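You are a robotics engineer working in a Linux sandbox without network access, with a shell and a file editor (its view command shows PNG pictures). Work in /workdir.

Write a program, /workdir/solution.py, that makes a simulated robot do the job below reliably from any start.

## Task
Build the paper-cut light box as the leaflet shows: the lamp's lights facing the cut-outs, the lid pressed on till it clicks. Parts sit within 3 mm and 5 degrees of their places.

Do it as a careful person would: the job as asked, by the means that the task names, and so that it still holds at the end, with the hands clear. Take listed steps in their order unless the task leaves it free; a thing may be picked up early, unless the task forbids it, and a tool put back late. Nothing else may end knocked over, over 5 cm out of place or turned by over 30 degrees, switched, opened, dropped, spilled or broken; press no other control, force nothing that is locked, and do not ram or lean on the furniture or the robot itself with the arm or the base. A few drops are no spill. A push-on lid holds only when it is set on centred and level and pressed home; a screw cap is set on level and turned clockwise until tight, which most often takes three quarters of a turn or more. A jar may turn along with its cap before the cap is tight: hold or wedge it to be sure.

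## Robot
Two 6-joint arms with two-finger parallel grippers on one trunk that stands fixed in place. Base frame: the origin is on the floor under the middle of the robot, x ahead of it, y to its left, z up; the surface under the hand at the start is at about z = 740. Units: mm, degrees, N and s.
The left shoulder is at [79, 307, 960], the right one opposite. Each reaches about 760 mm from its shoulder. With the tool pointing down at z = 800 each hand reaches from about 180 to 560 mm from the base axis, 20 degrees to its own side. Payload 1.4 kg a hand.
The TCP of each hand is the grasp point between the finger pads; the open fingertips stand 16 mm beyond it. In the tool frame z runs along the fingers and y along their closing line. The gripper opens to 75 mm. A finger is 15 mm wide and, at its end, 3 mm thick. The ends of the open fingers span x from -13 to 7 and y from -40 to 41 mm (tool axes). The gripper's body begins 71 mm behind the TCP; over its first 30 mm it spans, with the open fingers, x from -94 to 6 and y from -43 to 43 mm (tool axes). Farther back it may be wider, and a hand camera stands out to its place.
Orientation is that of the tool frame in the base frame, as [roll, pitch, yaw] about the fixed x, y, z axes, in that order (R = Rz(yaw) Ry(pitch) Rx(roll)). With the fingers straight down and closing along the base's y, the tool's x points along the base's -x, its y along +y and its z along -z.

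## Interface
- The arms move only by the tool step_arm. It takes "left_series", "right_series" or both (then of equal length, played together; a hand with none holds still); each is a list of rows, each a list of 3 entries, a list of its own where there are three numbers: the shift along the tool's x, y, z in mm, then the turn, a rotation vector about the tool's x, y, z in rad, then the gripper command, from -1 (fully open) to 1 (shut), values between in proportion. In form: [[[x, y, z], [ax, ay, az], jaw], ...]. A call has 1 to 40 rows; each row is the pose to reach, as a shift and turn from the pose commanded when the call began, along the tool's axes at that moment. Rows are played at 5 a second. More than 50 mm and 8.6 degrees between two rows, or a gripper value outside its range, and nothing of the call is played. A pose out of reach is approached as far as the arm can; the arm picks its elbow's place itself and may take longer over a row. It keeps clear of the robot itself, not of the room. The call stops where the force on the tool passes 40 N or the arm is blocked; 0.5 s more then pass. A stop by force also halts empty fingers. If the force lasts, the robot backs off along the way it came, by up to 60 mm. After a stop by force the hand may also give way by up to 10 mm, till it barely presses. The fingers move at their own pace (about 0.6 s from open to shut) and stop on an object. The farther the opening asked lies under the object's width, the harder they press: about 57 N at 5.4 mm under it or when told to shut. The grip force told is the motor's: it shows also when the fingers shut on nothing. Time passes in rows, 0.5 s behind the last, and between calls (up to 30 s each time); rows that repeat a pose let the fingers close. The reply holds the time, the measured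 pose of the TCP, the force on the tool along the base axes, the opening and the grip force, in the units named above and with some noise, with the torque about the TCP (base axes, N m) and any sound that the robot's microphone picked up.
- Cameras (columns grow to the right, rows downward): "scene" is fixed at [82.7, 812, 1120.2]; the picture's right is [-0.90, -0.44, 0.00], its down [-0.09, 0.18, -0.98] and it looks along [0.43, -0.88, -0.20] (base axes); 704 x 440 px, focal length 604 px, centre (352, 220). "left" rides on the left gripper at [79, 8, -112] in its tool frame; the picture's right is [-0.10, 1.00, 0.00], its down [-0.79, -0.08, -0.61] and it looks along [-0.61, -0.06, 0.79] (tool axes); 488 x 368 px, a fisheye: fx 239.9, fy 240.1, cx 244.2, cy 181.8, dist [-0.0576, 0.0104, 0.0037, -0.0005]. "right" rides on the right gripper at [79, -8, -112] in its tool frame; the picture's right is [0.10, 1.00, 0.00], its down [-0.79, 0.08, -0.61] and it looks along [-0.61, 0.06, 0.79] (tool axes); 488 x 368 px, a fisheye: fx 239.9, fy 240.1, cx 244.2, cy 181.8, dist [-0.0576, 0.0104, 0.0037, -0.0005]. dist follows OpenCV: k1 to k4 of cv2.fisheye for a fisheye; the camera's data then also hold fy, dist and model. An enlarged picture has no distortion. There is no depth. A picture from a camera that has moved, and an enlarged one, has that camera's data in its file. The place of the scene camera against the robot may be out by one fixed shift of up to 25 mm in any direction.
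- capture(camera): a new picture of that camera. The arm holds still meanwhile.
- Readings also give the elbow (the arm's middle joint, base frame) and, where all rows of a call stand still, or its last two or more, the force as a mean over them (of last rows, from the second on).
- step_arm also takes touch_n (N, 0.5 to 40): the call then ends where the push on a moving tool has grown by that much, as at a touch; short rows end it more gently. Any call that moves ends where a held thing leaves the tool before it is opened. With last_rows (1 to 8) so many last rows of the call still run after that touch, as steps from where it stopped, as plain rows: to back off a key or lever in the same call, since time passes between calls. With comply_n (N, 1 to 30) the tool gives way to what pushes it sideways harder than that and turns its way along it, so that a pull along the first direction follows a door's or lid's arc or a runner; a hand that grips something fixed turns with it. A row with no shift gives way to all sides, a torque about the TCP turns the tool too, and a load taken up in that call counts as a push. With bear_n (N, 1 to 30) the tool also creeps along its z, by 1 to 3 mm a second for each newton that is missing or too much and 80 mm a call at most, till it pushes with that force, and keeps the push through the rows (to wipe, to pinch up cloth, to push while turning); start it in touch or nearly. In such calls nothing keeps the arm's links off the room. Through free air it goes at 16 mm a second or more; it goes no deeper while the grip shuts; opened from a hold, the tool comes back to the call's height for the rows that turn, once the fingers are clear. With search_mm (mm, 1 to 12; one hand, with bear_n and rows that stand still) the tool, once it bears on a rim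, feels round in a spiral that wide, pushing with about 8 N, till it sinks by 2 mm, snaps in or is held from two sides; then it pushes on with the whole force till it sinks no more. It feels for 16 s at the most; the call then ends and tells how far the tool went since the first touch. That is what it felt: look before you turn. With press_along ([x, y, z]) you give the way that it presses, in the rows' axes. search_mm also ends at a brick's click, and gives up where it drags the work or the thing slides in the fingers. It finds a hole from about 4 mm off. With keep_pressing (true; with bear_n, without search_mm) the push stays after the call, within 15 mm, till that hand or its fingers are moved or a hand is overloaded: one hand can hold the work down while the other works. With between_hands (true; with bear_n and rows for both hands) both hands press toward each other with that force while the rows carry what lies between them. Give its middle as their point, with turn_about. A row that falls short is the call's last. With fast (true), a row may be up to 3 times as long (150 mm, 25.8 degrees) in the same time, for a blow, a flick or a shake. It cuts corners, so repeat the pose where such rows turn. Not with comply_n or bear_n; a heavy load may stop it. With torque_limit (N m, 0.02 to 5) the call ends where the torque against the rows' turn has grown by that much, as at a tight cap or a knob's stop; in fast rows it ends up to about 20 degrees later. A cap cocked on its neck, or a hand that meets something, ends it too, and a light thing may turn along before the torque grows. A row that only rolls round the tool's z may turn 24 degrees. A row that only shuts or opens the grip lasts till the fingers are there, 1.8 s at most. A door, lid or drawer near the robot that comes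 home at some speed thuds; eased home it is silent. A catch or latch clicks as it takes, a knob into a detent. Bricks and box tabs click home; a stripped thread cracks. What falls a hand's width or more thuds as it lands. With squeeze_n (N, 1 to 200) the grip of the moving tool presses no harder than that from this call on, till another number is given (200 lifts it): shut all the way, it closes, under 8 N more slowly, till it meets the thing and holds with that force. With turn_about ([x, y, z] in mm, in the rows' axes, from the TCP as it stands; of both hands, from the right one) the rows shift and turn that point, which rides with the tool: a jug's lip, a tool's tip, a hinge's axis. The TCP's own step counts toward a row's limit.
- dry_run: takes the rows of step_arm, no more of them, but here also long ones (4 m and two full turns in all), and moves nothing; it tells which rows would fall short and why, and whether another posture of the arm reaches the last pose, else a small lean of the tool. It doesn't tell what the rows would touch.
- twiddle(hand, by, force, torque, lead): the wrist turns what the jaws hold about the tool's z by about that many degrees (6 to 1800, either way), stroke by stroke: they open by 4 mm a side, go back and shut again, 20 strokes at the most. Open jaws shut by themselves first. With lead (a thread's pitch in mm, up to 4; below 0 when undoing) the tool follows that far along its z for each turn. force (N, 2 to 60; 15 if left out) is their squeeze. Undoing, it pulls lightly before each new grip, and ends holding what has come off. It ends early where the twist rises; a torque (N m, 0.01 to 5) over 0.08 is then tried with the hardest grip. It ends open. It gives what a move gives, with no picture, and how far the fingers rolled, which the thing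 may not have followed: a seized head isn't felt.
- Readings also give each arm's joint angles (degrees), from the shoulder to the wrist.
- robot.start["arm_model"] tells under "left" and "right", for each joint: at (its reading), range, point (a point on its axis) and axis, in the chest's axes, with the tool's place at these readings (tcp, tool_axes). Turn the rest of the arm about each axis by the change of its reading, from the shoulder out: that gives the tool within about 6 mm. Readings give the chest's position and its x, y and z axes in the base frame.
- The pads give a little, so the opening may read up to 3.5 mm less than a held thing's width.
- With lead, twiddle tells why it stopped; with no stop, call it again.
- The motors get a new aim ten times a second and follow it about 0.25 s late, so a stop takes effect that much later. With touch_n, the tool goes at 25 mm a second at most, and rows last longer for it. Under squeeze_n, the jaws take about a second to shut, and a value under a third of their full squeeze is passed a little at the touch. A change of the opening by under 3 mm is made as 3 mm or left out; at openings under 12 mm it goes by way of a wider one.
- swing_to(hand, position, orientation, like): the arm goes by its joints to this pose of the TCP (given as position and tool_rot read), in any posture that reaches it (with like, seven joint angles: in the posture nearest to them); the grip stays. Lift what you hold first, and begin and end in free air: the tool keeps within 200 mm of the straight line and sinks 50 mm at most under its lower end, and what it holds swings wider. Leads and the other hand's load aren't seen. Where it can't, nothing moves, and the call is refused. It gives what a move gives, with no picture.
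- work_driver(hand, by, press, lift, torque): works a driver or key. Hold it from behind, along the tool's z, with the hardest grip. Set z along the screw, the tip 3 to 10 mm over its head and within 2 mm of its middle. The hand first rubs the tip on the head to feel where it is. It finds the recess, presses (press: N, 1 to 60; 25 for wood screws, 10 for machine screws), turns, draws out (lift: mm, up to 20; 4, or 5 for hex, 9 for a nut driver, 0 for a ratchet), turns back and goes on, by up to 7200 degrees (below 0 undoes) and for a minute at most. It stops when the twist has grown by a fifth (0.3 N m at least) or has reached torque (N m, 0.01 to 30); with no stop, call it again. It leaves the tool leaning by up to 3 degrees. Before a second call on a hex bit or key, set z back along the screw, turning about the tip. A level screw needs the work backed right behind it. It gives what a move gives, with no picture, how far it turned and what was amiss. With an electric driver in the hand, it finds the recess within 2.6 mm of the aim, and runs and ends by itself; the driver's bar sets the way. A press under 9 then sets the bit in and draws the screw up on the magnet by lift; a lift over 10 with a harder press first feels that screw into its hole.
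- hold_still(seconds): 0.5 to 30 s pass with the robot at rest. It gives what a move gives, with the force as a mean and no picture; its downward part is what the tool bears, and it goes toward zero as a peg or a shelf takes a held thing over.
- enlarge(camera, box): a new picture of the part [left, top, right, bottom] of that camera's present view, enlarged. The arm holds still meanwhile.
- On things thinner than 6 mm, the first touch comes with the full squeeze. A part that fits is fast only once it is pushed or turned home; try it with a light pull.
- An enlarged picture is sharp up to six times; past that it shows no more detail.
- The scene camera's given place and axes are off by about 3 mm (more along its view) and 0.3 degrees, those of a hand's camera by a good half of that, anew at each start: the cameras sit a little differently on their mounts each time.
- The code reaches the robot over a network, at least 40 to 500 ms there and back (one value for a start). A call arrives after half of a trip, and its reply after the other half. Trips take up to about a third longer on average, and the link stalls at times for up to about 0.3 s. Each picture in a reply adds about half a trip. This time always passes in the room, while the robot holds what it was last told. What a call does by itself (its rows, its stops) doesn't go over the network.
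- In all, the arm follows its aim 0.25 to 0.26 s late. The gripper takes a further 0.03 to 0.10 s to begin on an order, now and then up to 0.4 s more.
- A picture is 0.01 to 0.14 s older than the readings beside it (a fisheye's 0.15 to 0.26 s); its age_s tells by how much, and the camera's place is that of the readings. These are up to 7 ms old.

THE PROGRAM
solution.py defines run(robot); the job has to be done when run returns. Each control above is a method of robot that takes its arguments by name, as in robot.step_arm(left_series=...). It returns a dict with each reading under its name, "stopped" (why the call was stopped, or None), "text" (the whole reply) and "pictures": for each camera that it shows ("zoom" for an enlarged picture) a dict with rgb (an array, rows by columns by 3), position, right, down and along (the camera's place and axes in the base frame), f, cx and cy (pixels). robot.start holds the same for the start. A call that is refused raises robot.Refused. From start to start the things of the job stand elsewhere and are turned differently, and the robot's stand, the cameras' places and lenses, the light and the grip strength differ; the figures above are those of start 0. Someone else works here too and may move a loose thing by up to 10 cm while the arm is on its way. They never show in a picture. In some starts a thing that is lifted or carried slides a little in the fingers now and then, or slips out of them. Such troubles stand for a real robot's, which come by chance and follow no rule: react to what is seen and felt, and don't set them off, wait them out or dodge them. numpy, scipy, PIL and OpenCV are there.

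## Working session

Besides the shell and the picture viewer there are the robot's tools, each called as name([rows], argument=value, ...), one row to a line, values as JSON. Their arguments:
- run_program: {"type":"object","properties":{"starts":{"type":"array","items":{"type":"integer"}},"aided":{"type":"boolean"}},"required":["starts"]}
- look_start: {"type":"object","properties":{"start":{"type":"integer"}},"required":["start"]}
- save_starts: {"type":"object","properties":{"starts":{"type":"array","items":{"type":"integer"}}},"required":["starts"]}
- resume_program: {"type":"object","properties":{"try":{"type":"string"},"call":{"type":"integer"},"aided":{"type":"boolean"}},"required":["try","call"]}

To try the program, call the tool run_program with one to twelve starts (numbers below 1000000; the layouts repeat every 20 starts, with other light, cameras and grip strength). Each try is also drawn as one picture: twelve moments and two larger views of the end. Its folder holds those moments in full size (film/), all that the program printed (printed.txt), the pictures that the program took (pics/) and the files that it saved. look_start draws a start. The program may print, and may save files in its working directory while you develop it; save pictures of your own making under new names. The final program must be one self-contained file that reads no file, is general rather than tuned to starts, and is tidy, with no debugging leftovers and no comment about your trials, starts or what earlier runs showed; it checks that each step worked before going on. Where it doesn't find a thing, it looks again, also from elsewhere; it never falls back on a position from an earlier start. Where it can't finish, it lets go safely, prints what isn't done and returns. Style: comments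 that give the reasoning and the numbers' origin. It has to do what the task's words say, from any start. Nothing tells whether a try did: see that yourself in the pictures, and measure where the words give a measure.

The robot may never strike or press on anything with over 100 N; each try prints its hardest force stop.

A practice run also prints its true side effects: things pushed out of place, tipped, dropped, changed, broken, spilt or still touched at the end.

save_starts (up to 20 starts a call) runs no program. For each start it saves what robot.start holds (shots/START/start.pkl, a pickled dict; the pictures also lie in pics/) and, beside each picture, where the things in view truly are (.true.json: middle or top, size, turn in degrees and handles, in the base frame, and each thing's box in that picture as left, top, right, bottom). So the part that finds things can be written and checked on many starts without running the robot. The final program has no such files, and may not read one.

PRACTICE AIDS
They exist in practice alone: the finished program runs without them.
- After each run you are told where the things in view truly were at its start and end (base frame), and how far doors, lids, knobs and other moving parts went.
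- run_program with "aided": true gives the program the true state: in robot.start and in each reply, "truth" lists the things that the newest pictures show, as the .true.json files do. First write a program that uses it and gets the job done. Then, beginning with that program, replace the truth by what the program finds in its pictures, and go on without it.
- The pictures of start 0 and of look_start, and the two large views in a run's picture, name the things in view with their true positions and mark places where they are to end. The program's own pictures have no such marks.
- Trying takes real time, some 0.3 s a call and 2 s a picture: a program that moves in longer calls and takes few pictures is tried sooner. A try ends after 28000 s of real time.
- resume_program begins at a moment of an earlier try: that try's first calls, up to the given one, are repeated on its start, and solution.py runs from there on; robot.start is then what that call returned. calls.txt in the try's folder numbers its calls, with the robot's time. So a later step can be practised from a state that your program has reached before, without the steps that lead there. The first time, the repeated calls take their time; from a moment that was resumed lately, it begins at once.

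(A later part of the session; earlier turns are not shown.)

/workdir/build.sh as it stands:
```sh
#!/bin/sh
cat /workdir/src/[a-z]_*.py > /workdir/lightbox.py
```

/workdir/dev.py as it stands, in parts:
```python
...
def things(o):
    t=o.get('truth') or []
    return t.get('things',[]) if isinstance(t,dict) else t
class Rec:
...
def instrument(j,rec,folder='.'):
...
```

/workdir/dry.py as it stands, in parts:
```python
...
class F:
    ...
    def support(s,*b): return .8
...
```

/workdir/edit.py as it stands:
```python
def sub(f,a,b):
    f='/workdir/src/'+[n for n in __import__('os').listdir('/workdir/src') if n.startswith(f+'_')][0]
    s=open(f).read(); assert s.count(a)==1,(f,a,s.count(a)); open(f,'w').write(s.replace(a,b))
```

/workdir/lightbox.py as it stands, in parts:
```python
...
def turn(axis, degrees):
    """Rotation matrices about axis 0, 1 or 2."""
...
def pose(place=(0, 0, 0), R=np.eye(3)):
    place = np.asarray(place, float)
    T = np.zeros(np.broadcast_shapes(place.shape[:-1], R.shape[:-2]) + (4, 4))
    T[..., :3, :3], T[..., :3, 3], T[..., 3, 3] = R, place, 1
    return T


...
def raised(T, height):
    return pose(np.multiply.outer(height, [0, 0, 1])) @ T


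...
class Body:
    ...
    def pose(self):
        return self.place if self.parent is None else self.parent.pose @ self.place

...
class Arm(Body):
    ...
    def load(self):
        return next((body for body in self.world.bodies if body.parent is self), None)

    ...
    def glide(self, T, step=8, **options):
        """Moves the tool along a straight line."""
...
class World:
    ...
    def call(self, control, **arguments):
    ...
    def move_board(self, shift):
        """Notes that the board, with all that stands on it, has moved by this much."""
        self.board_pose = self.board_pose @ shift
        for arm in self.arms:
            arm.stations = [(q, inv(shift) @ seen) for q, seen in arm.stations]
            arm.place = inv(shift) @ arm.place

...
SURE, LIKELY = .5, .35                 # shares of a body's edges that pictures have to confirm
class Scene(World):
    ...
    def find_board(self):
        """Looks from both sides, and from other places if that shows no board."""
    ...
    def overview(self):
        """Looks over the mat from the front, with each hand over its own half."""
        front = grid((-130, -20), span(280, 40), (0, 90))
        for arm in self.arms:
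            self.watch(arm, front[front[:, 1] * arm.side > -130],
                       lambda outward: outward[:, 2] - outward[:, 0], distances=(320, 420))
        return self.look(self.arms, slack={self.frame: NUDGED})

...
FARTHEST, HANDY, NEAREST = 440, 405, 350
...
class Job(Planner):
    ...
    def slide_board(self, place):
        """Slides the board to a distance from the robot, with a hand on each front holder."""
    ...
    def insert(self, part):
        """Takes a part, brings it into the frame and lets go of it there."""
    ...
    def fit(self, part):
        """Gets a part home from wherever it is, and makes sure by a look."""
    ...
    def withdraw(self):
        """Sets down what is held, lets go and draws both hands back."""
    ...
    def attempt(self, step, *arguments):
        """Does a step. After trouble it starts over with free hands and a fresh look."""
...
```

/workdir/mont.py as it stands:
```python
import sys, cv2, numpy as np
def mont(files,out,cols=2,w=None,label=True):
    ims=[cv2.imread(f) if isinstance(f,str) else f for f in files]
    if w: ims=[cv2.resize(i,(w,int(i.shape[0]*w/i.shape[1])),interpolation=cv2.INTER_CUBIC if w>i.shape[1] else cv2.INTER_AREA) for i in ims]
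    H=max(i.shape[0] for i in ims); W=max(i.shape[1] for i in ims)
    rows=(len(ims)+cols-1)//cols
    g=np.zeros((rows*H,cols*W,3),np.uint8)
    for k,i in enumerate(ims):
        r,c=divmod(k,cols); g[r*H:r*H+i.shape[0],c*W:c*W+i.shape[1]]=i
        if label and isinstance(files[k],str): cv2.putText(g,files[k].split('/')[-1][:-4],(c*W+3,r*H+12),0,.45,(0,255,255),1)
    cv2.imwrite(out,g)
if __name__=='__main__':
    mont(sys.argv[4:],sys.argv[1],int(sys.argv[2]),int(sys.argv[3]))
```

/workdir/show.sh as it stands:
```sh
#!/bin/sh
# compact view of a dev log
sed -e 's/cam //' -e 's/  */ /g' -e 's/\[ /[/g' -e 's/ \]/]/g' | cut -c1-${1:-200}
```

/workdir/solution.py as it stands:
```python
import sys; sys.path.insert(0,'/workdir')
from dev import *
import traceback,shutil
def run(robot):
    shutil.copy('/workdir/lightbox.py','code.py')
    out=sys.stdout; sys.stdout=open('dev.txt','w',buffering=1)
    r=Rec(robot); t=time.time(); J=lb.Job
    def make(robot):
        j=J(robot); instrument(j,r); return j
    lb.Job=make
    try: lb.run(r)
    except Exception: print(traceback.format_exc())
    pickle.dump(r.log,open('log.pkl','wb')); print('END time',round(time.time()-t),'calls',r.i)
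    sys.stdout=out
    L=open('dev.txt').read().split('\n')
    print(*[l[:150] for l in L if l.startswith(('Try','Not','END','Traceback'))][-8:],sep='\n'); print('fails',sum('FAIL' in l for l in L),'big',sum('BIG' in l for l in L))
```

run_program(starts=[401,402,403,404,405,406,408,414,417,434,430,436], aided=true)

```text
start 401: the program ran to its end; ended at 982 s after 332 calls; force stops 0; side effects: none; picture: runs/021_start401/film.png
truly, at the start (base frame, mm): snowman cut-out middle [440.0, -250.0, 798.0], turned -90.0 degrees; fir tree cut-out middle [330.0, 200.0, 798.0], turned -90.0 degrees; village cut-out middle [330.0, -250.0, 798.0], turned -90.0 degrees; mountain cut-out middle [520.0, 200.0, 798.0], turned -90.0 degrees; night sky cut-out middle [425.0, 200.0, 798.0], turned -90.0 degrees; battery lamp panel middle [535.0, -250.0, 797.0], turned -90.0 degrees; light box lid middle [320.0, -85.0, 767.0], turned -161.0 degrees; light box frame middle [480.0, -25.0, 806.0], turned -90.0 degrees; light box board middle [420.0, -25.0, 753.0], turned -90.0 degrees
truly, at the end (base frame, mm): snowman cut-out middle [445.0, -25.0, 806.0], turned -90.0 degrees; fir tree cut-out middle [458.0, -24.0, 806.0], turned -90.0 degrees; village cut-out middle [471.0, -25.0, 806.0], turned -90.0 degrees; light box lid middle [480.0, -25.0, 877.0], turned -90.0 degrees
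END time 2130 calls 332
fails 0 big 0

start 402: the program ran to its end; ended at 997 s after 364 calls; force stops 0; side effects: none; picture: runs/021_start402/film.png
truly, at the start (base frame, mm): snowman cut-out middle [440.0, -150.0, 798.0], turned -90.0 degrees; fir tree cut-out middle [330.0, 300.0, 798.0], turned -90.0 degrees; village cut-out middle [330.0, -150.0, 798.0], turned -90.0 degrees; mountain cut-out middle [520.0, 300.0, 798.0], turned -90.0 degrees; night sky cut-out middle [425.0, 300.0, 798.0], turned -90.0 degrees; battery lamp panel middle [535.0, -150.0, 797.0], turned -90.0 degrees; light box lid middle [313.0, 58.0, 767.0], turned 91.0 degrees
truly, at the end (base frame, mm): snowman cut-out middle [445.0, 74.0, 806.0], turned -90.0 degrees; fir tree cut-out middle [458.0, 75.0, 806.0], turned -90.0 degrees; village cut-out middle [471.0, 75.0, 806.0], turned -90.0 degrees; mountain cut-out middle [484.0, 75.0, 806.0], turned -90.0 degrees; light box lid middle [480.0, 75.0, 877.0], turned 91.0 degrees
END time 2343 calls 364
fails 0 big 0

start 403: the program ran to its end; ended at 1174 s after 445 calls; force stops 0; side effects: none; picture: runs/021_start403/film.png
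truly, at the start (base frame, mm): snowman cut-out middle [540.0, -150.0, 798.0], turned -90.0 degrees; fir tree cut-out middle [430.0, 300.0, 798.0], turned -90.0 degrees; village cut-out middle [430.0, -150.0, 798.0], turned -90.0 degrees; mountain cut-out middle [620.0, 300.0, 798.0], turned -90.0 degrees; night sky cut-out middle [525.0, 300.0, 798.0], turned -90.0 degrees; battery lamp panel middle [635.0, -150.0, 797.0], turned -90.0 degrees; light box lid middle [450.0, 84.0, 767.0], turned 75.0 degrees; light box board middle [520.0, 75.0, 753.0], turned -90.0 degrees; light box frame middle [580.0, 75.0, 806.0], turned -90.0 degrees
truly, at the end (base frame, mm): snowman cut-out middle [524.0, 76.0, 806.0], turned -90.0 degrees; fir tree cut-out middle [537.0, 75.0, 806.0], turned -90.0 degrees; village cut-out middle [550.0, 75.0, 806.0], turned -90.0 degrees; mountain cut-out middle [563.0, 75.0, 806.0], turned -90.0 degrees; light box lid middle [559.0, 75.0, 877.0], turned 90.0 degrees
END time 2457 calls 445
fails 0 big 0

start 404: the program ran to its end; ended at 1236 s after 401 calls; force stops 0; side effects: none; picture: runs/021_start404/film.png
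truly, at the start (base frame, mm): snowman cut-out middle [490.0, -150.0, 798.0], turned -90.0 degrees; fir tree cut-out middle [380.0, 300.0, 798.0], turned -90.0 degrees; village cut-out middle [380.0, -150.0, 798.0], turned -90.0 degrees; mountain cut-out middle [570.0, 300.0, 798.0], turned -90.0 degrees; night sky cut-out middle [475.0, 300.0, 798.0], turned -90.0 degrees; battery lamp panel middle [585.0, -150.0, 797.0], turned -90.0 degrees; light box lid middle [378.0, 145.0, 767.0], turned -176.0 degrees
truly, at the end (base frame, mm): snowman cut-out middle [488.0, 74.0, 806.0], turned -91.0 degrees; fir tree cut-out middle [501.0, 74.0, 806.0], turned -91.0 degrees; village cut-out middle [514.0, 73.0, 806.0], turned -91.0 degrees; mountain cut-out middle [527.0, 73.0, 806.0], turned -91.0 degrees; light box lid middle [523.0, 74.0, 877.0], turned -91.0 degrees
Trying again, because the holders are not to be seen.
END time 2420 calls 401
fails 1 big 0

start 405: the program ran to its end; ended at 1076 s after 336 calls; force stops 0; side effects: none; picture: runs/021_start405/film.png
truly, at the start (base frame, mm): snowman cut-out middle [390.0, -250.0, 798.0], turned -90.0 degrees; fir tree cut-out middle [280.0, 200.0, 798.0], turned -90.0 degrees; village cut-out middle [280.0, -250.0, 798.0], turned -90.0 degrees; mountain cut-out middle [470.0, 200.0, 798.0], turned -90.0 degrees; night sky cut-out middle [375.0, 200.0, 798.0], turned -90.0 degrees; battery lamp panel middle [485.0, -250.0, 797.0], turned -90.0 degrees; light box lid middle [290.0, -25.0, 767.0], turned -90.0 degrees; light box frame middle [430.0, -25.0, 806.0], turned -90.0 degrees; light box board middle [370.0, -25.0, 753.0], turned -90.0 degrees; light box leaflet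 middle [661.0, -55.0, 873.0], turned -91.0 degrees
truly, at the end (base frame, mm): snowman cut-out middle [395.0, -26.0, 806.0], turned -90.0 degrees; fir tree cut-out middle [408.0, -25.0, 806.0], turned -90.0 degrees; village cut-out middle [421.0, -25.0, 806.0], turned -90.0 degrees; mountain cut-out middle [434.0, -24.0, 806.0], turned -90.0 degrees; light box lid middle [430.0, -25.0, 877.0], turned -90.0 degrees
END time 2285 calls 336
fails 0 big 0

start 406: the program ran to its end; ended at 1135 s after 437 calls; force stops 0; side effects: none; picture: runs/021_start406/film.png
truly, at the start (base frame, mm): snowman cut-out middle [540.0, -200.0, 798.0], turned -90.0 degrees; fir tree cut-out middle [430.0, 250.0, 798.0], turned -90.0 degrees; village cut-out middle [430.0, -200.0, 798.0], turned -90.0 degrees; mountain cut-out middle [620.0, 250.0, 798.0], turned -90.0 degrees; night sky cut-out middle [525.0, 250.0, 798.0], turned -90.0 degrees; battery lamp panel middle [635.0, -200.0, 797.0], turned -90.0 degrees; light box lid middle [440.0, 25.0, 767.0], turned -90.0 degrees
truly, at the end (base frame, mm): snowman cut-out middle [525.0, 25.0, 806.0], turned -90.0 degrees; fir tree cut-out middle [538.0, 24.0, 806.0], turned -90.0 degrees; village cut-out middle [551.0, 24.0, 806.0], turned -90.0 degrees; mountain cut-out middle [564.0, 24.0, 806.0], turned -90.0 degrees; light box lid middle [560.0, 24.0, 877.0], turned -90.0 degrees
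END time 2481 calls 437
fails 1 big 4

start 408: the program ran to its end; ended at 1120 s after 348 calls; force stops 0; side effects: none; picture: runs/021_start408/film.png
truly, at the start (base frame, mm): snowman cut-out middle [440.0, -200.0, 798.0], turned -90.0 degrees; fir tree cut-out middle [330.0, 250.0, 798.0], turned -90.0 degrees; village cut-out middle [330.0, -200.0, 798.0], turned -90.0 degrees; mountain cut-out middle [520.0, 250.0, 798.0], turned -90.0 degrees; night sky cut-out middle [425.0, 250.0, 798.0], turned -90.0 degrees; battery lamp panel middle [535.0, -200.0, 797.0], turned -90.0 degrees; light box lid middle [316.0, 4.0, 767.0], turned 171.0 degrees
truly, at the end (base frame, mm): snowman cut-out middle [445.0, 26.0, 806.0], turned -90.0 degrees; fir tree cut-out middle [458.0, 25.0, 806.0], turned -90.0 degrees; village cut-out middle [471.0, 25.0, 806.0], turned -90.0 degrees; mountain cut-out middle [484.0, 26.0, 806.0], turned -90.0 degrees; light box lid middle [480.0, 26.0, 877.0], turned 90.0 degrees
END time 2354 calls 348
fails 0 big 7

start 414: the program ran to its end; ended at 1028 s after 400 calls; force stops 0; side effects: none; picture: runs/021_start414/film.png
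truly, at the start (base frame, mm): snowman cut-out middle [440.0, -100.0, 798.0], turned -90.0 degrees; fir tree cut-out middle [330.0, 350.0, 798.0], turned -90.0 degrees; village cut-out middle [330.0, -100.0, 798.0], turned -90.0 degrees; mountain cut-out middle [520.0, 350.0, 798.0], turned -90.0 degrees; night sky cut-out middle [425.0, 350.0, 798.0], turned -90.0 degrees; battery lamp panel middle [535.0, -100.0, 797.0], turned -90.0 degrees; light box lid middle [299.0, 163.0, 767.0], turned -83.0 degrees; light box frame middle [480.0, 125.0, 806.0], turned -90.0 degrees; light box board middle [420.0, 125.0, 753.0], turned -90.0 degrees
truly, at the end (base frame, mm): snowman cut-out middle [419.0, 124.0, 806.0], turned -90.0 degrees; fir tree cut-out middle [431.0, 125.0, 806.0], turned -90.0 degrees; village cut-out middle [445.0, 124.0, 806.0], turned -90.0 degrees; light box lid middle [454.0, 124.0, 877.0], turned -90.0 degrees
END time 2402 calls 400
fails 0 big 10

start 417: the program ran to its end; ended at 1245 s after 454 calls; force stops 0; side effects: none; picture: runs/021_start417/film.png
truly, at the start (base frame, mm): snowman cut-out middle [540.0, -150.0, 798.0], turned -90.0 degrees; fir tree cut-out middle [430.0, 300.0, 798.0], turned -90.0 degrees; village cut-out middle [430.0, -150.0, 798.0], turned -90.0 degrees; mountain cut-out middle [620.0, 300.0, 798.0], turned -90.0 degrees; night sky cut-out middle [525.0, 300.0, 798.0], turned -90.0 degrees; battery lamp panel middle [635.0, -150.0, 797.0], turned -90.0 degrees; light box lid middle [440.0, 75.0, 767.0], turned -90.0 degrees
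truly, at the end (base frame, mm): snowman cut-out middle [533.0, 77.0, 806.0], turned -90.0 degrees; fir tree cut-out middle [546.0, 77.0, 806.0], turned -90.0 degrees; village cut-out middle [559.0, 77.0, 806.0], turned -90.0 degrees; mountain cut-out middle [572.0, 77.0, 806.0], turned -90.0 degrees; light box lid middle [568.0, 77.0, 877.0], turned -90.0 degrees
END time 2629 calls 454
fails 1 big 4

start 434: the program ran to its end; ended at 963 s after 359 calls; force stops 0; side effects: none; picture: runs/021_start434/film.png
truly, at the start (base frame, mm): snowman cut-out middle [440.0, -100.0, 798.0], turned -90.0 degrees; fir tree cut-out middle [330.0, 350.0, 798.0], turned -90.0 degrees; village cut-out middle [330.0, -100.0, 798.0], turned -90.0 degrees; mountain cut-out middle [520.0, 350.0, 798.0], turned -90.0 degrees; night sky cut-out middle [425.0, 350.0, 798.0], turned -90.0 degrees; battery lamp panel middle [535.0, -100.0, 797.0], turned -90.0 degrees; light box lid middle [299.0, 163.0, 767.0], turned -83.0 degrees
truly, at the end (base frame, mm): snowman cut-out middle [420.0, 125.0, 806.0], turned -90.0 degrees; fir tree cut-out middle [433.0, 126.0, 806.0], turned -90.0 degrees; village cut-out middle [446.0, 125.0, 806.0], turned -90.0 degrees; mountain cut-out middle [459.0, 125.0, 806.0], turned -90.0 degrees; light box lid middle [455.0, 125.0, 877.0], turned -90.0 degrees
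END time 2184 calls 359
fails 0 big 1

start 430: the program ran to its end; ended at 930 s after 339 calls; force stops 0; side effects: none; picture: runs/021_start430/film.png
truly, at the start (base frame, mm): snowman cut-out middle [340.0, -250.0, 798.0], turned -90.0 degrees; fir tree cut-out middle [230.0, 200.0, 798.0], turned -90.0 degrees; village cut-out middle [230.0, -250.0, 798.0], turned -90.0 degrees; mountain cut-out middle [420.0, 200.0, 798.0], turned -90.0 degrees; night sky cut-out middle [325.0, 200.0, 798.0], turned -90.0 degrees; battery lamp panel middle [435.0, -250.0, 797.0], turned -90.0 degrees; light box lid middle [240.0, -25.0, 767.0], turned -90.0 degrees; light box frame middle [380.0, -25.0, 806.0], turned -90.0 degrees; light box board middle [320.0, -25.0, 753.0], turned -90.0 degrees; light box leaflet middle [630.0, -91.0, 873.0], turned -86.0 degrees
truly, at the end (base frame, mm): snowman cut-out middle [345.0, -24.0, 806.0], turned -89.0 degrees; fir tree cut-out middle [358.0, -25.0, 806.0], turned -89.0 degrees; village cut-out middle [371.0, -24.0, 806.0], turned -89.0 degrees; light box lid middle [380.0, -24.0, 877.0], turned -89.0 degrees
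END time 2247 calls 339
fails 1 big 1

start 436: the program ran to its end; ended at 1115 s after 407 calls; force stops 0; side effects: none; picture: runs/021_start436/film.png
truly, at the start (base frame, mm): snowman cut-out middle [490.0, -200.0, 798.0], turned -90.0 degrees; fir tree cut-out middle [380.0, 250.0, 798.0], turned -90.0 degrees; village cut-out middle [380.0, -200.0, 798.0], turned -90.0 degrees; mountain cut-out middle [570.0, 250.0, 798.0], turned -90.0 degrees; night sky cut-out middle [475.0, 250.0, 798.0], turned -90.0 degrees; battery lamp panel middle [585.0, -200.0, 797.0], turned -90.0 degrees; light box lid middle [374.0, 33.0, 767.0], turned -80.0 degrees; light box board middle [470.0, 25.0, 753.0], turned -90.0 degrees; light box frame middle [530.0, 25.0, 806.0], turned -90.0 degrees
truly, at the end (base frame, mm): snowman cut-out middle [478.0, 25.0, 806.0], turned -91.0 degrees; fir tree cut-out middle [491.0, 25.0, 806.0], turned -91.0 degrees; village cut-out middle [504.0, 24.0, 806.0], turned -90.0 degrees; mountain cut-out middle [517.0, 25.0, 806.0], turned -91.0 degrees; light box lid middle [513.0, 24.0, 877.0], turned -91.0 degrees
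END time 2395 calls 407
fails 0 big 2
```

View /workdir/runs/021_start403/film.png

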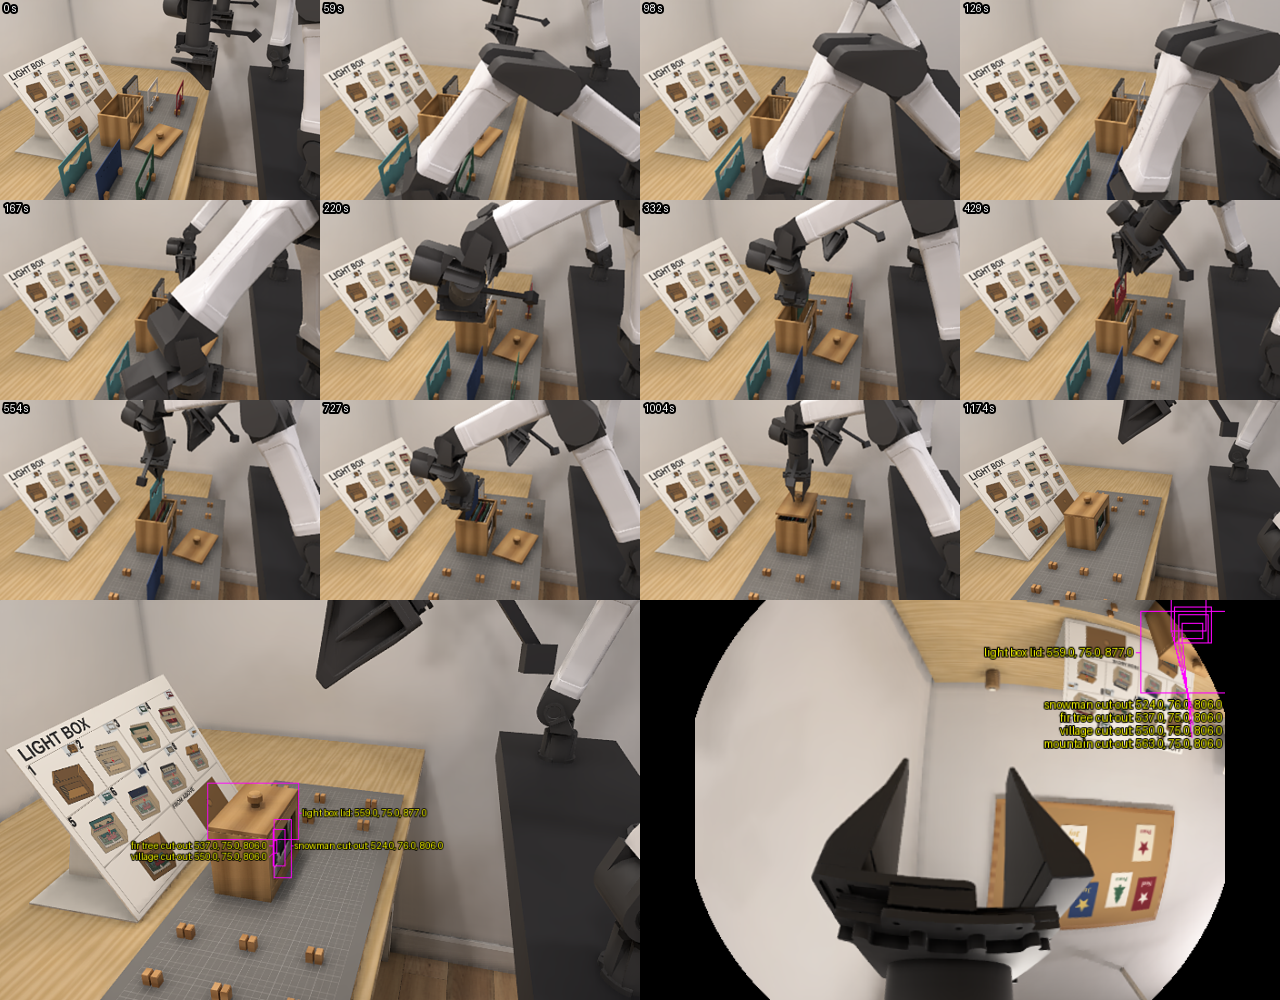

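```bash
cd /workdir; for s in 404 406 417 430; do echo "--- $s"; grep -B6 -A6 FAIL runs/021_start$s/dev.txt | ./show.sh 190; done
```

```text
--- 404
 mat lid True [-91.5 71.1 0. 0. -0. -86.6]
board [465.87 77.42 744.09 0.08 -0.16 0.12] [('snowman', array([20., -225.])), ('fir tree', array([-90., 225.])), ('village', array([-90., -225.])), ('mountain', array([100., 225.])), ('nigh
== slide to 405 c8
 search frame 0.26
 search board 0.19
 [2 c11] l brd 0.20 frm 0.24 [60.5 -0.2 0.] anc [226]
 FAIL close_in
Trying again, because the holders are not to be seen.
 [3 c19] lr brd 0.83 frm 0.73 [59.9 -0. 0.1] anc [745, 651]
== slide to 405 c19
 [4 c21] l brd 0.73 frm 0.59 [59.9 -0. 0.1] anc [293]
 settle 0.6->0.6 in 0 
 search frame 0.22
--- 406
 settle 2.9->0.9 in 3 
 [64 c341] lr brd 0.74 frm 0.72 [60.7 1.2 0.1] anc [472, 434] part 0.74/514 seat [1.9 0.4 122.2 -0.1 -0.5 0.2] th -4.2 low tcp [-5. 1.6 34.4] n [-53. 19.2] w 23.0 ERR [-0.3 -0.5 1.2]
 settle 1.5->0.9 in 1 
 [65 c346] lr brd 0.74 frm 0.72 [60.7 1.1 0.2] anc [469, 434] part 0.77/520 seat [1.3 -1.1 122.5 -0.4 -0.4 0.1] th -4.2 low tcp [-5.1 1.6 34.4] n [-53. 19.2] w 23.0 ERR [-0.8 -1. 1.5]
 dip [0.4 0.1 113.1 0.2 0.4 0.2] c348
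 [66 c350] lr brd 0.70 frm 0.75 [60.6 2. 0.] anc [240, 199] part 0.85/251 seat [-0.2 -0.1 114.5 0.2 0.9 -0.] th -4.2 low tcp [-5. 1.7 34.4] n [-53. 19.3] w 23.0 ERR [0.1 -0.2 2.5] BIG
 FAIL press_lid
 [67 c356] lr brd 0.77 frm 0.72 [60.8 1.2 0.1] anc [587, 528] part 0.75/510 seat [1.5 -1.4 131.6 0.1 0.3 0.] th -4.2 low tcp [-5.1 1.6 34.4] n [-53. 19.2] w 23.0 ERR [-0.4 -0.4 1.6]
 settle 0.5->0.5 in 0 
 [68 c361] lr brd 0.77 frm 0.71 [60.7 0.5 0.1] anc [470, 367] part 0.79/517 seat [-0.1 -0.8 119.8 -0.3 -0.7 0.1] th -4.3 low tcp [-5. 1.8 34.3] n [-53.1 19.1] w 23.0 ERR [-1.4 -0.7 0.8]
 settle 1.6->0.9 in 6 
 [69 c371] lr brd 0.76 frm 0.72 [60.6 0.5 0.1] anc [477, 371] part 0.78/517 seat [0.1 -1. 121.3 -0.4 -0.8 -0.1] th -4.3 low tcp [-5.1 1.7 34.3] n [-53. 19.2] w 23.0 ERR [-1.2 -0.9 1.2]
 dip [-0.9 -0.3 112. 0.3 0. -0.1] c372
--- 417
 [66 c348] l brd 0.82 frm 0.84 [59.9 2.9 0.3] anc [345] part 0.89/149 at [-80.2 0.4 0. 0. -0. -0.1] th 0.1 low tcp [-4.3 -0.1 34.6] n [-55.4 14.7] w 60.1
 settle 0.2->0.2 in 0 
 grip left 0 -> 22.9 c349
 [67 c359] lr brd 0.78 frm 0.70 [60.2 2.3 0.2] anc [472, 437] part 0.75/517 seat [-5.7 2.9 129.5 0.5 0.5 0.] th -0.1 low tcp [-4.5 0.9 35.1] n [-55.4 14.6] w 22.9 ERR [-0.5 -0.2 1.4]
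 settle 2.5->0.9 in 6 
 [68 c370] lr brd 0.73 frm 0.73 [60.4 1.5 0.2] anc [554, 343] part 0.67/526 seat [1.8 -0.3 121.8 -0.2 -1.1 0.1] th -0.1 low tcp [-4.6 0.9 35.2] n [-55.4 14.6] w 22.9 ERR [0.4 -1.2 0.8]
 FAIL dip
 dip [0.3 0.2 114.6 0.3 -0.2 0.] c375
 [69 c381] lr brd 0.77 frm 0.74 [60.7 2. 0.2] anc [640, 529] part 0.71/538 seat [0.7 0.1 134.2 0.2 -0.4 -0.] th -0.1 low tcp [-4.6 0.8 35.3] n [-55.4 14.6] w 22.9 ERR [0.6 0. 1.2]
 settle 1.5->0.4 in 7 
 [70 c393] lr brd 0.77 frm 0.73 [60.3 1.6 0.2] anc [537, 406] part 0.75/545 seat [0.3 -1.5 121.4 -0.3 -0.7 -0.] th -0.2 low tcp [-4.5 1. 35.2] n [-55.4 14.8] w 22.9 ERR [-0. 0.6 0.4]
 dip [-1.2 -0.6 112.2 0.2 0.2 0.] c394
 [71 c396] lr brd 0.68 frm 0.77 [60.7 2.8 0.2] anc [261, 197] part 0.77/255 seat [-0.6 -0.6 113.4 0.3 0.9 0.1] th -0.5 low tcp [-4.6 1.3 35.1] n [-55.3 15.] w 22.9 ERR [0.7 0.3 1.4]
--- 430
 grip right 0 -> 23.0 c282
 [57 c290] lr brd 0.91 frm 0.76 [60.4 0.7 1.2] anc [411, 180] part 0.70/503 seat [-8.3 -0.6 130.3 0.2 1.5 0.3] th 25.0 low tcp [0.6 -5.6 33.9] n [8.7 -4.6] w 23.0 ERR [0.2 -0.9 0.3]
 settle 2.9->0.7 in 2 
 [58 c297] lr brd 0.89 frm 0.75 [60.8 0.9 1.1] anc [406, 195] part 0.73/500 seat [1.3 1.8 120.1 0.3 -0.7 0.] th 25.1 low tcp [0.8 -5.7 34.] n [8.6 -4.9] w 23.0 ERR [0.1 -0.2 0.1]
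 dip [0.4 0.6 113.7 -0.2 0.1 -0.1] c301
 [59 c303] lr brd 0.88 frm 0.78 [61.4 0. 1.2] anc [139, 76] part 0.81/238 seat [-1.7 1.6 116.5 0.5 -0.4 -0.1] th 24.4 low tcp [0.7 -5.8 34.] n [8.7 -4.7] w 23.0 ERR [-1.8 0.5 2.5] BIG
 FAIL press_lid
 [60 c309] lr brd 0.88 frm 0.75 [60.5 1. 1.2] anc [545, 196] part 0.72/491 seat [0.1 0.1 129.6 0.3 0.3 -0.2] th 24.4 low tcp [0.9 -5.5 33.7] n [8.7 -4.8] w 23.0 ERR [0.2 -1. 0.6]
 settle 1.9->0.8 in 4 
 [61 c318] lr brd 0.88 frm 0.77 [60.9 1.7 1.] anc [429, 197] part 0.72/495 seat [1.7 0.8 119.3 0.3 -0.5 -0.3] th 24.6 low tcp [0.9 -5.5 33.9] n [8.7 -5.] w 23.0 ERR [0.5 -0.3 0.3]
 dip [-0.1 0.5 111.7 -0.3 0.4 -0.2] c321
 [62 c323] lr brd 0.87 frm 0.83 [60.2 1.9 1.4] anc [125, 79] part 0.80/234 seat [0.7 -0.5 113. 0.1 0.7 -0.6] th 24.3 low tcp [0.6 -5.7 33.9] n [8.8 -4.6] w 23.0 ERR [0.9 -0.5 1.]
 press 3 [-2.52, -2.63, 2.8] [0.1 0.1 -0. 0.1 0.1 0.]
```

```bash
cd /workdir && for s in 403 404 406 417 414 434 436; do echo "--- $s"; grep -E "^board|board moved|== slide" runs/021_start$s/dev.txt | ./show.sh 90; done; grep -n -A12 "== slide to 405 c19" runs/021_start404/dev.txt | ./show.sh 120
```

```text
--- 403
board [528.77 76.55 746.32 -0.03 -0.05 0.16] [('snowman', array([20., -225.])), ('fir tree
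== slide to 405 c8
 board moved [-118.45 0.29 0. 0. 0. 0.13]
board [410.81 73.82 746.37 -0.09 0.1 -0.16]
== slide to 524 c400
 board moved [103.8 -1.55 0. 0. 0. -0.27]
board [511.78 75.14 746.03 0.01 0.6 0.3]
--- 404
board [465.87 77.42 744.09 0.08 -0.16 0.12] [('snowman', array([20., -225.])), ('fir tree'
== slide to 405 c8
== slide to 405 c19
 board moved [-38.92 0.7 0. 0. 0. -0.39]
board [412.83 80.33 744.87 0.26 0.36 0.]
== slide to 461 c364
 board moved [32.23 -0.87 0. 0. 0. -0.2]
board [448.06 81.75 746.39 -0.1 0.62 0.8]
--- 406
board [528.65 26.3 747.09 -0.11 0.01 -0.18] [('snowman', array([20., -225.])), ('fir tree'
== slide to 405 c8
 board moved [-116.86 0.21 0. 0. 0. 0.03]
board [413.33 29.82 746.52 0.04 0.02 0.08]
== slide to 524 c390
 board moved [100.19 -1.19 0. 0. 0. -0.27]
board [512.66 28.34 745.01 0.02 0.61 -0.08]
--- 417
board [517.84 71.7 744.22 0.1 -0.15 -1.37] [('snowman', array([20., -225.])), ('fir tree',
== slide to 405 c8
 board moved [-99.05 0.44 0. 0. 0. -0.]
board [411.53 72.06 745.5 0.05 0.13 -1.12]
== slide to 513 c413
 board moved [89.86 -0.5 0. 0. 0. -0.13]
board [501.69 69.89 746.13 -0.13 0.42 -0.69]
--- 414
board [428.62 127.93 749.27 0.01 0.08 -0.02] [('snowman', array([20., -225.])), ('fir tree
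== slide to 402 c136
 board moved [-26.87 -0.47 0. 0. 0. 0.14]
board [409.14 122.75 747.58 -0.13 0.13 -0.64]
--- 434
board [423.77 125.19 749.48 0.05 0.09 -0.09] [('snowman', array([20., -225.])), ('fir tree
== slide to 402 c130
 board moved [-25.35 0.2 0. 0. 0. -0.05]
board [411.66 122.59 746.81 0.03 -0.04 -0.97]
--- 436
board [467.98 27.2 745.05 -0.02 -0.1 0.9] [('snowman', array([20., -225.])), ('fir tree', 
== slide to 405 c8
 board moved [-55.37 0.25 0. 0. 0. 0.07]
board [414.01 25.06 747.67 -0.12 0.07 0.4]
== slide to 463 c370
 board moved [40. -0.5 0. 0. 0. -0.16]
board [453.17 28.5 747.56 0.05 0.36 -0.12]
11:== slide to 405 c19
12- [4 c21] l brd 0.73 frm 0.59 [59.9 -0. 0.1] anc [293]
13- settle 0.6->0.6 in 0 
14- search frame 0.22
15- [5 c23] l brd 0.64 frm 0.22 [59.9 -0.1 0.1] anc [218]
16- settle 0.4->0.4 in 0 
17- search frame 0.00
18- [6 c25] l brd 0.74 frm 0.00 [59.9 -0.1 0.1] anc [182]
19- settle 0.4->0.4 in 0 
20- grip left 0 -> 22.4 c26
21- [7 c29] r brd 0.62 frm 0.85 [59.9 -0.1 0.1] anc [236]
22- settle 0.8->0.8 in 0 
23- [8 c31] r brd 0.58 frm 0.51 [59.9 -0.1 0.1] anc [197]
```

```bash
cd /workdir && python - <<'EOF'
import cv2,numpy as np
ims=[cv2.imread(f'runs/021_start404/fits/{n:03d}.jpg') for n in (2,4,5)]
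cv2.imwrite('/tmp/v.png',np.hstack(ims))
EOF
```

```text
(no output)
```

View /tmp/v.png

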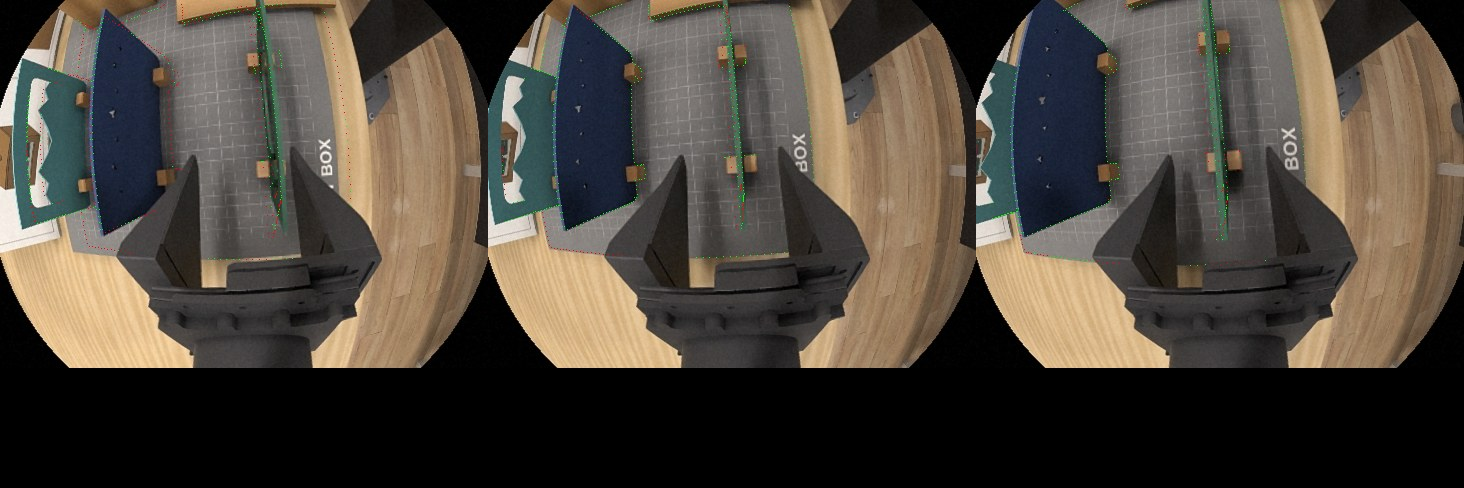

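```bash
cd /workdir && python - <<'EOF'
from dev import *
L=pickle.load(open('runs/021_start403/log.pkl','rb'))
t=L[0][2]['truth']
print(type(t)); 
for x in things(L[0][2]): print(x)
for i in (60,61,62,63,64,65,66,67,68,69,70):
    th=things(L[i][2])
    if th:
        print(i); [print(x) for x in th if 'snow' in x['name'] or 'frame' in x['name'] or 'place' in x['name']]; break
EOF
```

```text
<class 'list'>
{'name': 'snowman cut-out', 'centre': [540.0, -150.0, 798.0], 'size': [139.0, 2.0, 100.0], 'yaw': -90.0, 'tilt': 0, 'foot_top_z': [748.0, 848.0]}
{'name': 'fir tree cut-out', 'centre': [430.0, 300.0, 798.0], 'size': [139.0, 2.0, 100.0], 'yaw': -90.0, 'tilt': 0, 'foot_top_z': [748.0, 848.0]}
{'name': 'village cut-out', 'centre': [430.0, -150.0, 798.0], 'size': [139.0, 2.0, 100.0], 'yaw': -90.0, 'tilt': 0, 'foot_top_z': [748.0, 848.0]}
{'name': 'mountain cut-out', 'centre': [620.0, 300.0, 798.0], 'size': [139.0, 2.0, 100.0], 'yaw': -90.0, 'tilt': 0, 'foot_top_z': [748.0, 848.0]}
{'name': 'night sky cut-out', 'centre': [525.0, 300.0, 798.0], 'size': [139.0, 2.0, 100.0], 'yaw': -90.0, 'tilt': 0, 'foot_top_z': [748.0, 848.0]}
{'name': 'battery lamp panel', 'centre': [635.0, -150.0, 797.0], 'size': [138.0, 15.0, 98.0], 'yaw': -90.0, 'tilt': 0, 'foot_top_z': [748.0, 846.0]}
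{'name': 'light box lid', 'centre': [450.0, 84.0, 767.0], 'size': [156.0, 96.0, 38.0], 'yaw': 75.0, 'tilt': 0, 'foot_top_z': [748.0, 786.0]}
{'name': 'light box board', 'centre': [520.0, 75.0, 753.0], 'size': [700.0, 300.0, 26.0], 'yaw': -90.0, 'tilt': 0, 'foot_top_z': [740.0, 766.0]}
{'name': 'light box frame', 'centre': [580.0, 75.0, 806.0], 'size': [156.0, 96.0, 116.0], 'yaw': -90.0, 'tilt': 0, 'foot_top_z': [748.0, 864.0]}
60
{'name': 'snowman cut-out', 'centre': [422.0, -150.0, 798.0], 'size': [139.0, 2.0, 100.0], 'yaw': -90.0, 'tilt': 0, 'foot_top_z': [748.0, 848.0]}
{'name': 'light box frame', 'centre': [461.0, 75.0, 806.0], 'size': [156.0, 96.0, 116.0], 'yaw': -90.0, 'tilt': 0, 'foot_top_z': [748.0, 864.0]}
```

View /workdir/start0/pics/000_scene.png

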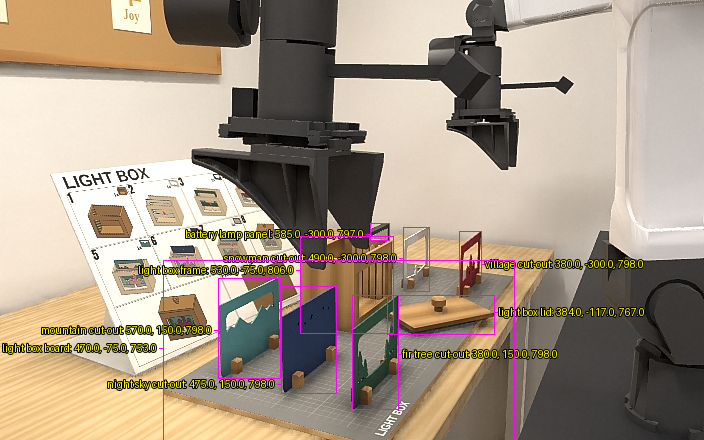

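```bash
cd /workdir && cp -r src src_old7 && python - <<'EOF'
from edit import sub
sub('g','''        self.board_place = None        # how far from the robot the board lay at first
''','''        self.drawn = 0                 # how far the board has been drawn toward the robot
''')
sub('g','''            self.slide_board(self.board_pose[0, 3] - 35)
''','''            self.slide_board(self.drawn + 35)
''')
sub('g','''    def slide_board(self, place):
        """Slides the board to a distance from the robot, with a hand on each front holder."""
''','''    def slide_board(self, drawn):
        """Slides the board till it is this much nearer than it lay, by its two front holders."""
''')
sub('g','''        distance = place - self.board_pose[0, 3]
''','''        distance = self.drawn - drawn
''')
sub('g','''        self.move_board(pose(middle + (left + right) / 2, turn(2, yaw)) @ pose(-middle))
''','''        self.move_board(pose(middle + (left + right) / 2, turn(2, yaw)) @ pose(-middle))
        self.drawn -= (left[0] + right[0]) / 2
''')
sub('g','''        if fit.support(self.board) < SURE or abs(place - self.board_pose[0, 3]) > 20:
''','''        # Against the board's friction, the soft arms fall a centimetre or two short.
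        if fit.support(self.board) < SURE or abs(self.drawn - drawn) > 25:
''')
sub('g','''                    if self.board_place and self.overview().support(self.board) < LIKELY:
''','''                    if step != self.survey and self.overview().support(self.board) < LIKELY:
''')
sub('g','''        self.board_place = self.board_pose[0, 3]
        if self.board_place > FARTHEST:
            self.attempt(self.slide_board, HANDY)
''','''        if self.board_pose[0, 3] > FARTHEST:
            self.attempt(self.slide_board, self.board_pose[0, 3] - HANDY)
''')
sub('g','''        """Frees the hands and puts the board back, just short of the leaflet behind it."""
        if self.board_place and self.board_place - self.board_pose[0, 3] > 25:
            self.attempt(self.withdraw)
            self.attempt(self.slide_board, self.board_place - 5)
        self.attempt(self.withdraw)
''','''        """Frees the hands and puts the board back where it lay."""
        self.attempt(self.withdraw)
        if self.drawn > 20:
            try:
                self.attempt(self.slide_board, 0)
            finally:
                self.attempt(self.withdraw)
''')
EOF
grep -n "board_place" src/*.py dev.py dry.py; cat dry.py
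```

```text
# kinematic dry run of the whole job with perfect, blind looks
from dev import *
class Fake:
    class Refused(Exception): pass
    def __init__(s):
        s.start=pickle.load(open('shots/0/start.pkl','rb')); s.n=0
        s.q={n:np.delete(s.start[n+'_joint angles'],2) for n in('left','right')}; s.w={'left':75.,'right':75.}; s.snap=False
    def step_arm(s,**k):
        s.n+=1
        for n,side in(('left',1),('right',-1)):
            if n+'_series' in k:
                r=k[n+'_series'][-1]; s.q[n]=joints_for(side,chain(side,s.q[n])[0]@twist(np.r_[r[0],np.degrees(r[1])])); s.w[n]=max((1-r[2])*37.5,s.thick*.8)
        o={'stopped':None,'text':'snap' if s.snap else ''}
        for n,side in(('left',1),('right',-1)):
            T=chain(side,s.q[n])[0]; o[n+'_joint angles']=np.insert(s.q[n],2,0); o[n+'_position']=T[:3,3]; o[n+'_tool_rot']=Rotation.from_matrix(T[:3,:3]).as_euler('xyz',degrees=True); o[n+'_gripper_width']=s.w[n]
        return o
class F:
    shots=[]; seen=collections.defaultdict(lambda:200) if (collections:=__import__('collections')) else 0
    def support(s,*b): return .8
def dry(b,lid,seed=0):
    r=Fake(); r.thick=0; j=Job(r); j.random=np.random.default_rng(seed); j.board_pose=pose([*b,748])
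    for a in j.arms: a.place=a.tool_at(a.q)
    j.look=lambda *a,**k:F()
    def fb():
        for arm in j.arms: j.go(arm,inv(j.board_pose)@pose([330,190*arm.side,1030],turn(2,-15*arm.side)@turn(1,-15)@DOWN))
    j.find_board=fb; j.name_cards=lambda s:True
    def sm(body,shots): body.place=lid; return True
    j.search_mat=sm
    clasp=j.clasp
    def cl(arm,part): r.thick=part.shape.thickness; clasp(arm,part)
    j.clasp=cl
    def pl(l): j.clicked=True; return True
    j.press_lid=pl
    route=j.route; bad=[0]
    def ro(*a,**k):
        o=route(*a,**k); bad[0]+=o is None; return o
    j.route=ro
    t=time.time()
    try: j.build(); j.tidy_up()
    except Trouble as e: print('TROUBLE',e)
    print(b,'fitted',len(j.fitted),'calls',r.n,'no route',bad[0],f'{time.time()-t:.0f}s',flush=True)
B=[(470,-75),(420,-25),(420,75),(520,75),(470,75),(370,-25),(520,25),(370,75),(420,25),(370,25),(320,-25),(420,125),(520,-75),(470,25),(370,-75)]
if __name__=='__main__':
    rg=np.random.default_rng(int(sys.argv[1]))
    for b in B[int(sys.argv[1])%2::2]: dry(b,pose([rg.uniform(-110,-75),rg.uniform(-80,80),0],turn(2,rg.uniform(-60,60))),int(sys.argv[1]))
```

```bash
cd /workdir && python - <<'EOF'
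from edit import sub
sub('g','''        """Frees the hands and puts the board back where it lay."""
        self.attempt(self.withdraw)
        if self.drawn > 20:
            try:
                self.attempt(self.slide_board, 0)
            finally:
                self.attempt(self.withdraw)
''','''        """Puts the board back where it lay, and frees the hands."""
        try:
            if self.drawn > 20:
                self.attempt(self.withdraw)
                self.attempt(self.slide_board, 0)
        finally:
            self.attempt(self.withdraw)
''')
sub('g','''                    self.withdraw()
                    if step != self.survey and self.overview().support(self.board) < LIKELY:
                        self.find_board()
''','''                    self.withdraw()
                if tries > 1 and step in (self.fit, self.slide_board):
                    if self.overview().support(self.board) < LIKELY:
                        self.find_board()
''')
EOF
./build.sh
cat > faults.py <<'EOF'
# development wrapper that upsets the job in one way for each try
import sys; sys.path.insert(0,'/workdir')
from dev import *
import traceback,shutil
def upset(j,k):
    def after(name,test,act):
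        g=getattr(j,name); done=[]
        def f(*a,**kw):
            r=g(*a,**kw)
            if not done and test(*a): done.append(1); print('FAULT',k); act(*a)
            return r
        setattr(j,name,f)
    def before(name,test,act):
        g=getattr(j,name); done=[]
        def f(*a,**kw):
            if not done and test(*a): done.append(1); print('FAULT',k); act(*a)
            return g(*a,**kw)
        setattr(j,name,f)
    named=lambda n:lambda p,*a:p.name==n
    def shift(get,x,y,yaw=0):
        def act(*a):
            b=get(); b.place=pose([x,y,0])@b.place@pose(R=turn(2,yaw))
        return act
    def drop(p,*a):
        arm=p.parent; z=[[0,0,0],[0,0,0]]
        j.call('step_arm',**{arm.name+'_series':[z+[1-(p.shape.thickness+12)/37.5]]*5})
    def rise(h):
        def act(p,*a):
            p.parent.glide(raised(p.parent.pose,h),step=4,free=False); drop(p)
        return act
    fr=lambda:j.frame
    {0:lambda:after('lift',named('snowman'),shift(fr,-40,70)),
     1:lambda:after('lift',named('village'),shift(fr,-30,-60,15)),
     2:lambda:after('lift',named('lid'),shift(fr,0,80,-10)),
     3:lambda:after('lift',named('lamp'),shift(fr,-70,0)),
     4:lambda:before('take',named('lamp'),shift(lambda:j.lamp,0,-50)),
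     5:lambda:before('take',named('village'),shift(lambda:j.cards[2],0,-60)),
     6:lambda:after('take',named('fir tree'),rise(10)),
     7:lambda:after('lift',named('village'),drop),
     8:lambda:after('bring_over',named('fir tree'),drop),
     9:lambda:after('bring_over',named('lid'),drop),
     10:lambda:after('lift',named('lamp'),drop),
     11:lambda:before('take',named('fir tree'),lambda p:j.move_board(pose([20,60,0])))}[k]()
def run(robot):
    shutil.copy('/workdir/lightbox.py','code.py')
    for k in eval(open('/workdir/faultlist').read()):
        try: os.close(os.open(f'/workdir/locks/{k}',os.O_CREAT|os.O_EXCL)); break
        except FileExistsError: pass
    out=sys.stdout; sys.stdout=open('dev.txt','w',buffering=1)
    r=Rec(robot); t=time.time(); J=lb.Job
    def make(robot):
        j=J(robot); instrument(j,r); upset(j,int(k)); return j
    lb.Job=make
    try: lb.run(r)
    except Exception: print(traceback.format_exc())
    pickle.dump(r.log,open('log.pkl','wb')); print('END time',round(time.time()-t),'calls',r.i)
    sys.stdout=out
    L=open('dev.txt').read().split('\n')
    print(*[l[:150] for l in L if l.startswith(('Try','Not','END','Traceback','FAULT'))][-9:],sep='\n'); print('fails',sum('FAIL' in l for l in L),'big',sum('BIG' in l for l in L))
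EOF
mkdir -p locks; chmod 777 locks; rm -f locks/*; echo 'range(12)' > faultlist; cp faults.py solution.py; (python dry.py 0 2>&1 | tail -8 > /tmp/d0.txt &); python dry.py 1 2>&1 | tail -8; sleep 25; cat /tmp/d0.txt; ls -ld runs/021_start401 runs/021_start401/dev.txt; id
```

```text
(420, -25) fitted 7 calls 118 no route 0 12s
(520, 75) fitted 7 calls 182 no route 0 16s
(370, -25) fitted 7 calls 118 no route 0 14s
(370, 75) fitted 7 calls 120 no route 0 16s
(370, 25) fitted 7 calls 122 no route 0 16s
(420, 125) fitted 7 calls 119 no route 0 10s
(470, 25) fitted 7 calls 173 no route 0 16s
(470, -75) fitted 7 calls 170 no route 0 16s
(420, 75) fitted 7 calls 120 no route 0 13s
(470, 75) fitted 7 calls 173 no route 0 16s
(520, 25) fitted 7 calls 183 no route 0 16s
(420, 25) fitted 7 calls 122 no route 0 13s
(320, -25) fitted 7 calls 125 no route 0 11s
(520, -75) fitted 7 calls 180 no route 0 24s
(370, -75) fitted 7 calls 118 no route 0 15s
drwxr-xr-x 5 agent agent  4096 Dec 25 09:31 runs/021_start401
-rw-r--r-- 1 agent agent 14062 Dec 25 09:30 runs/021_start401/dev.txt
uid=1000(agent) gid=1000(agent) groups=1000(agent)
```

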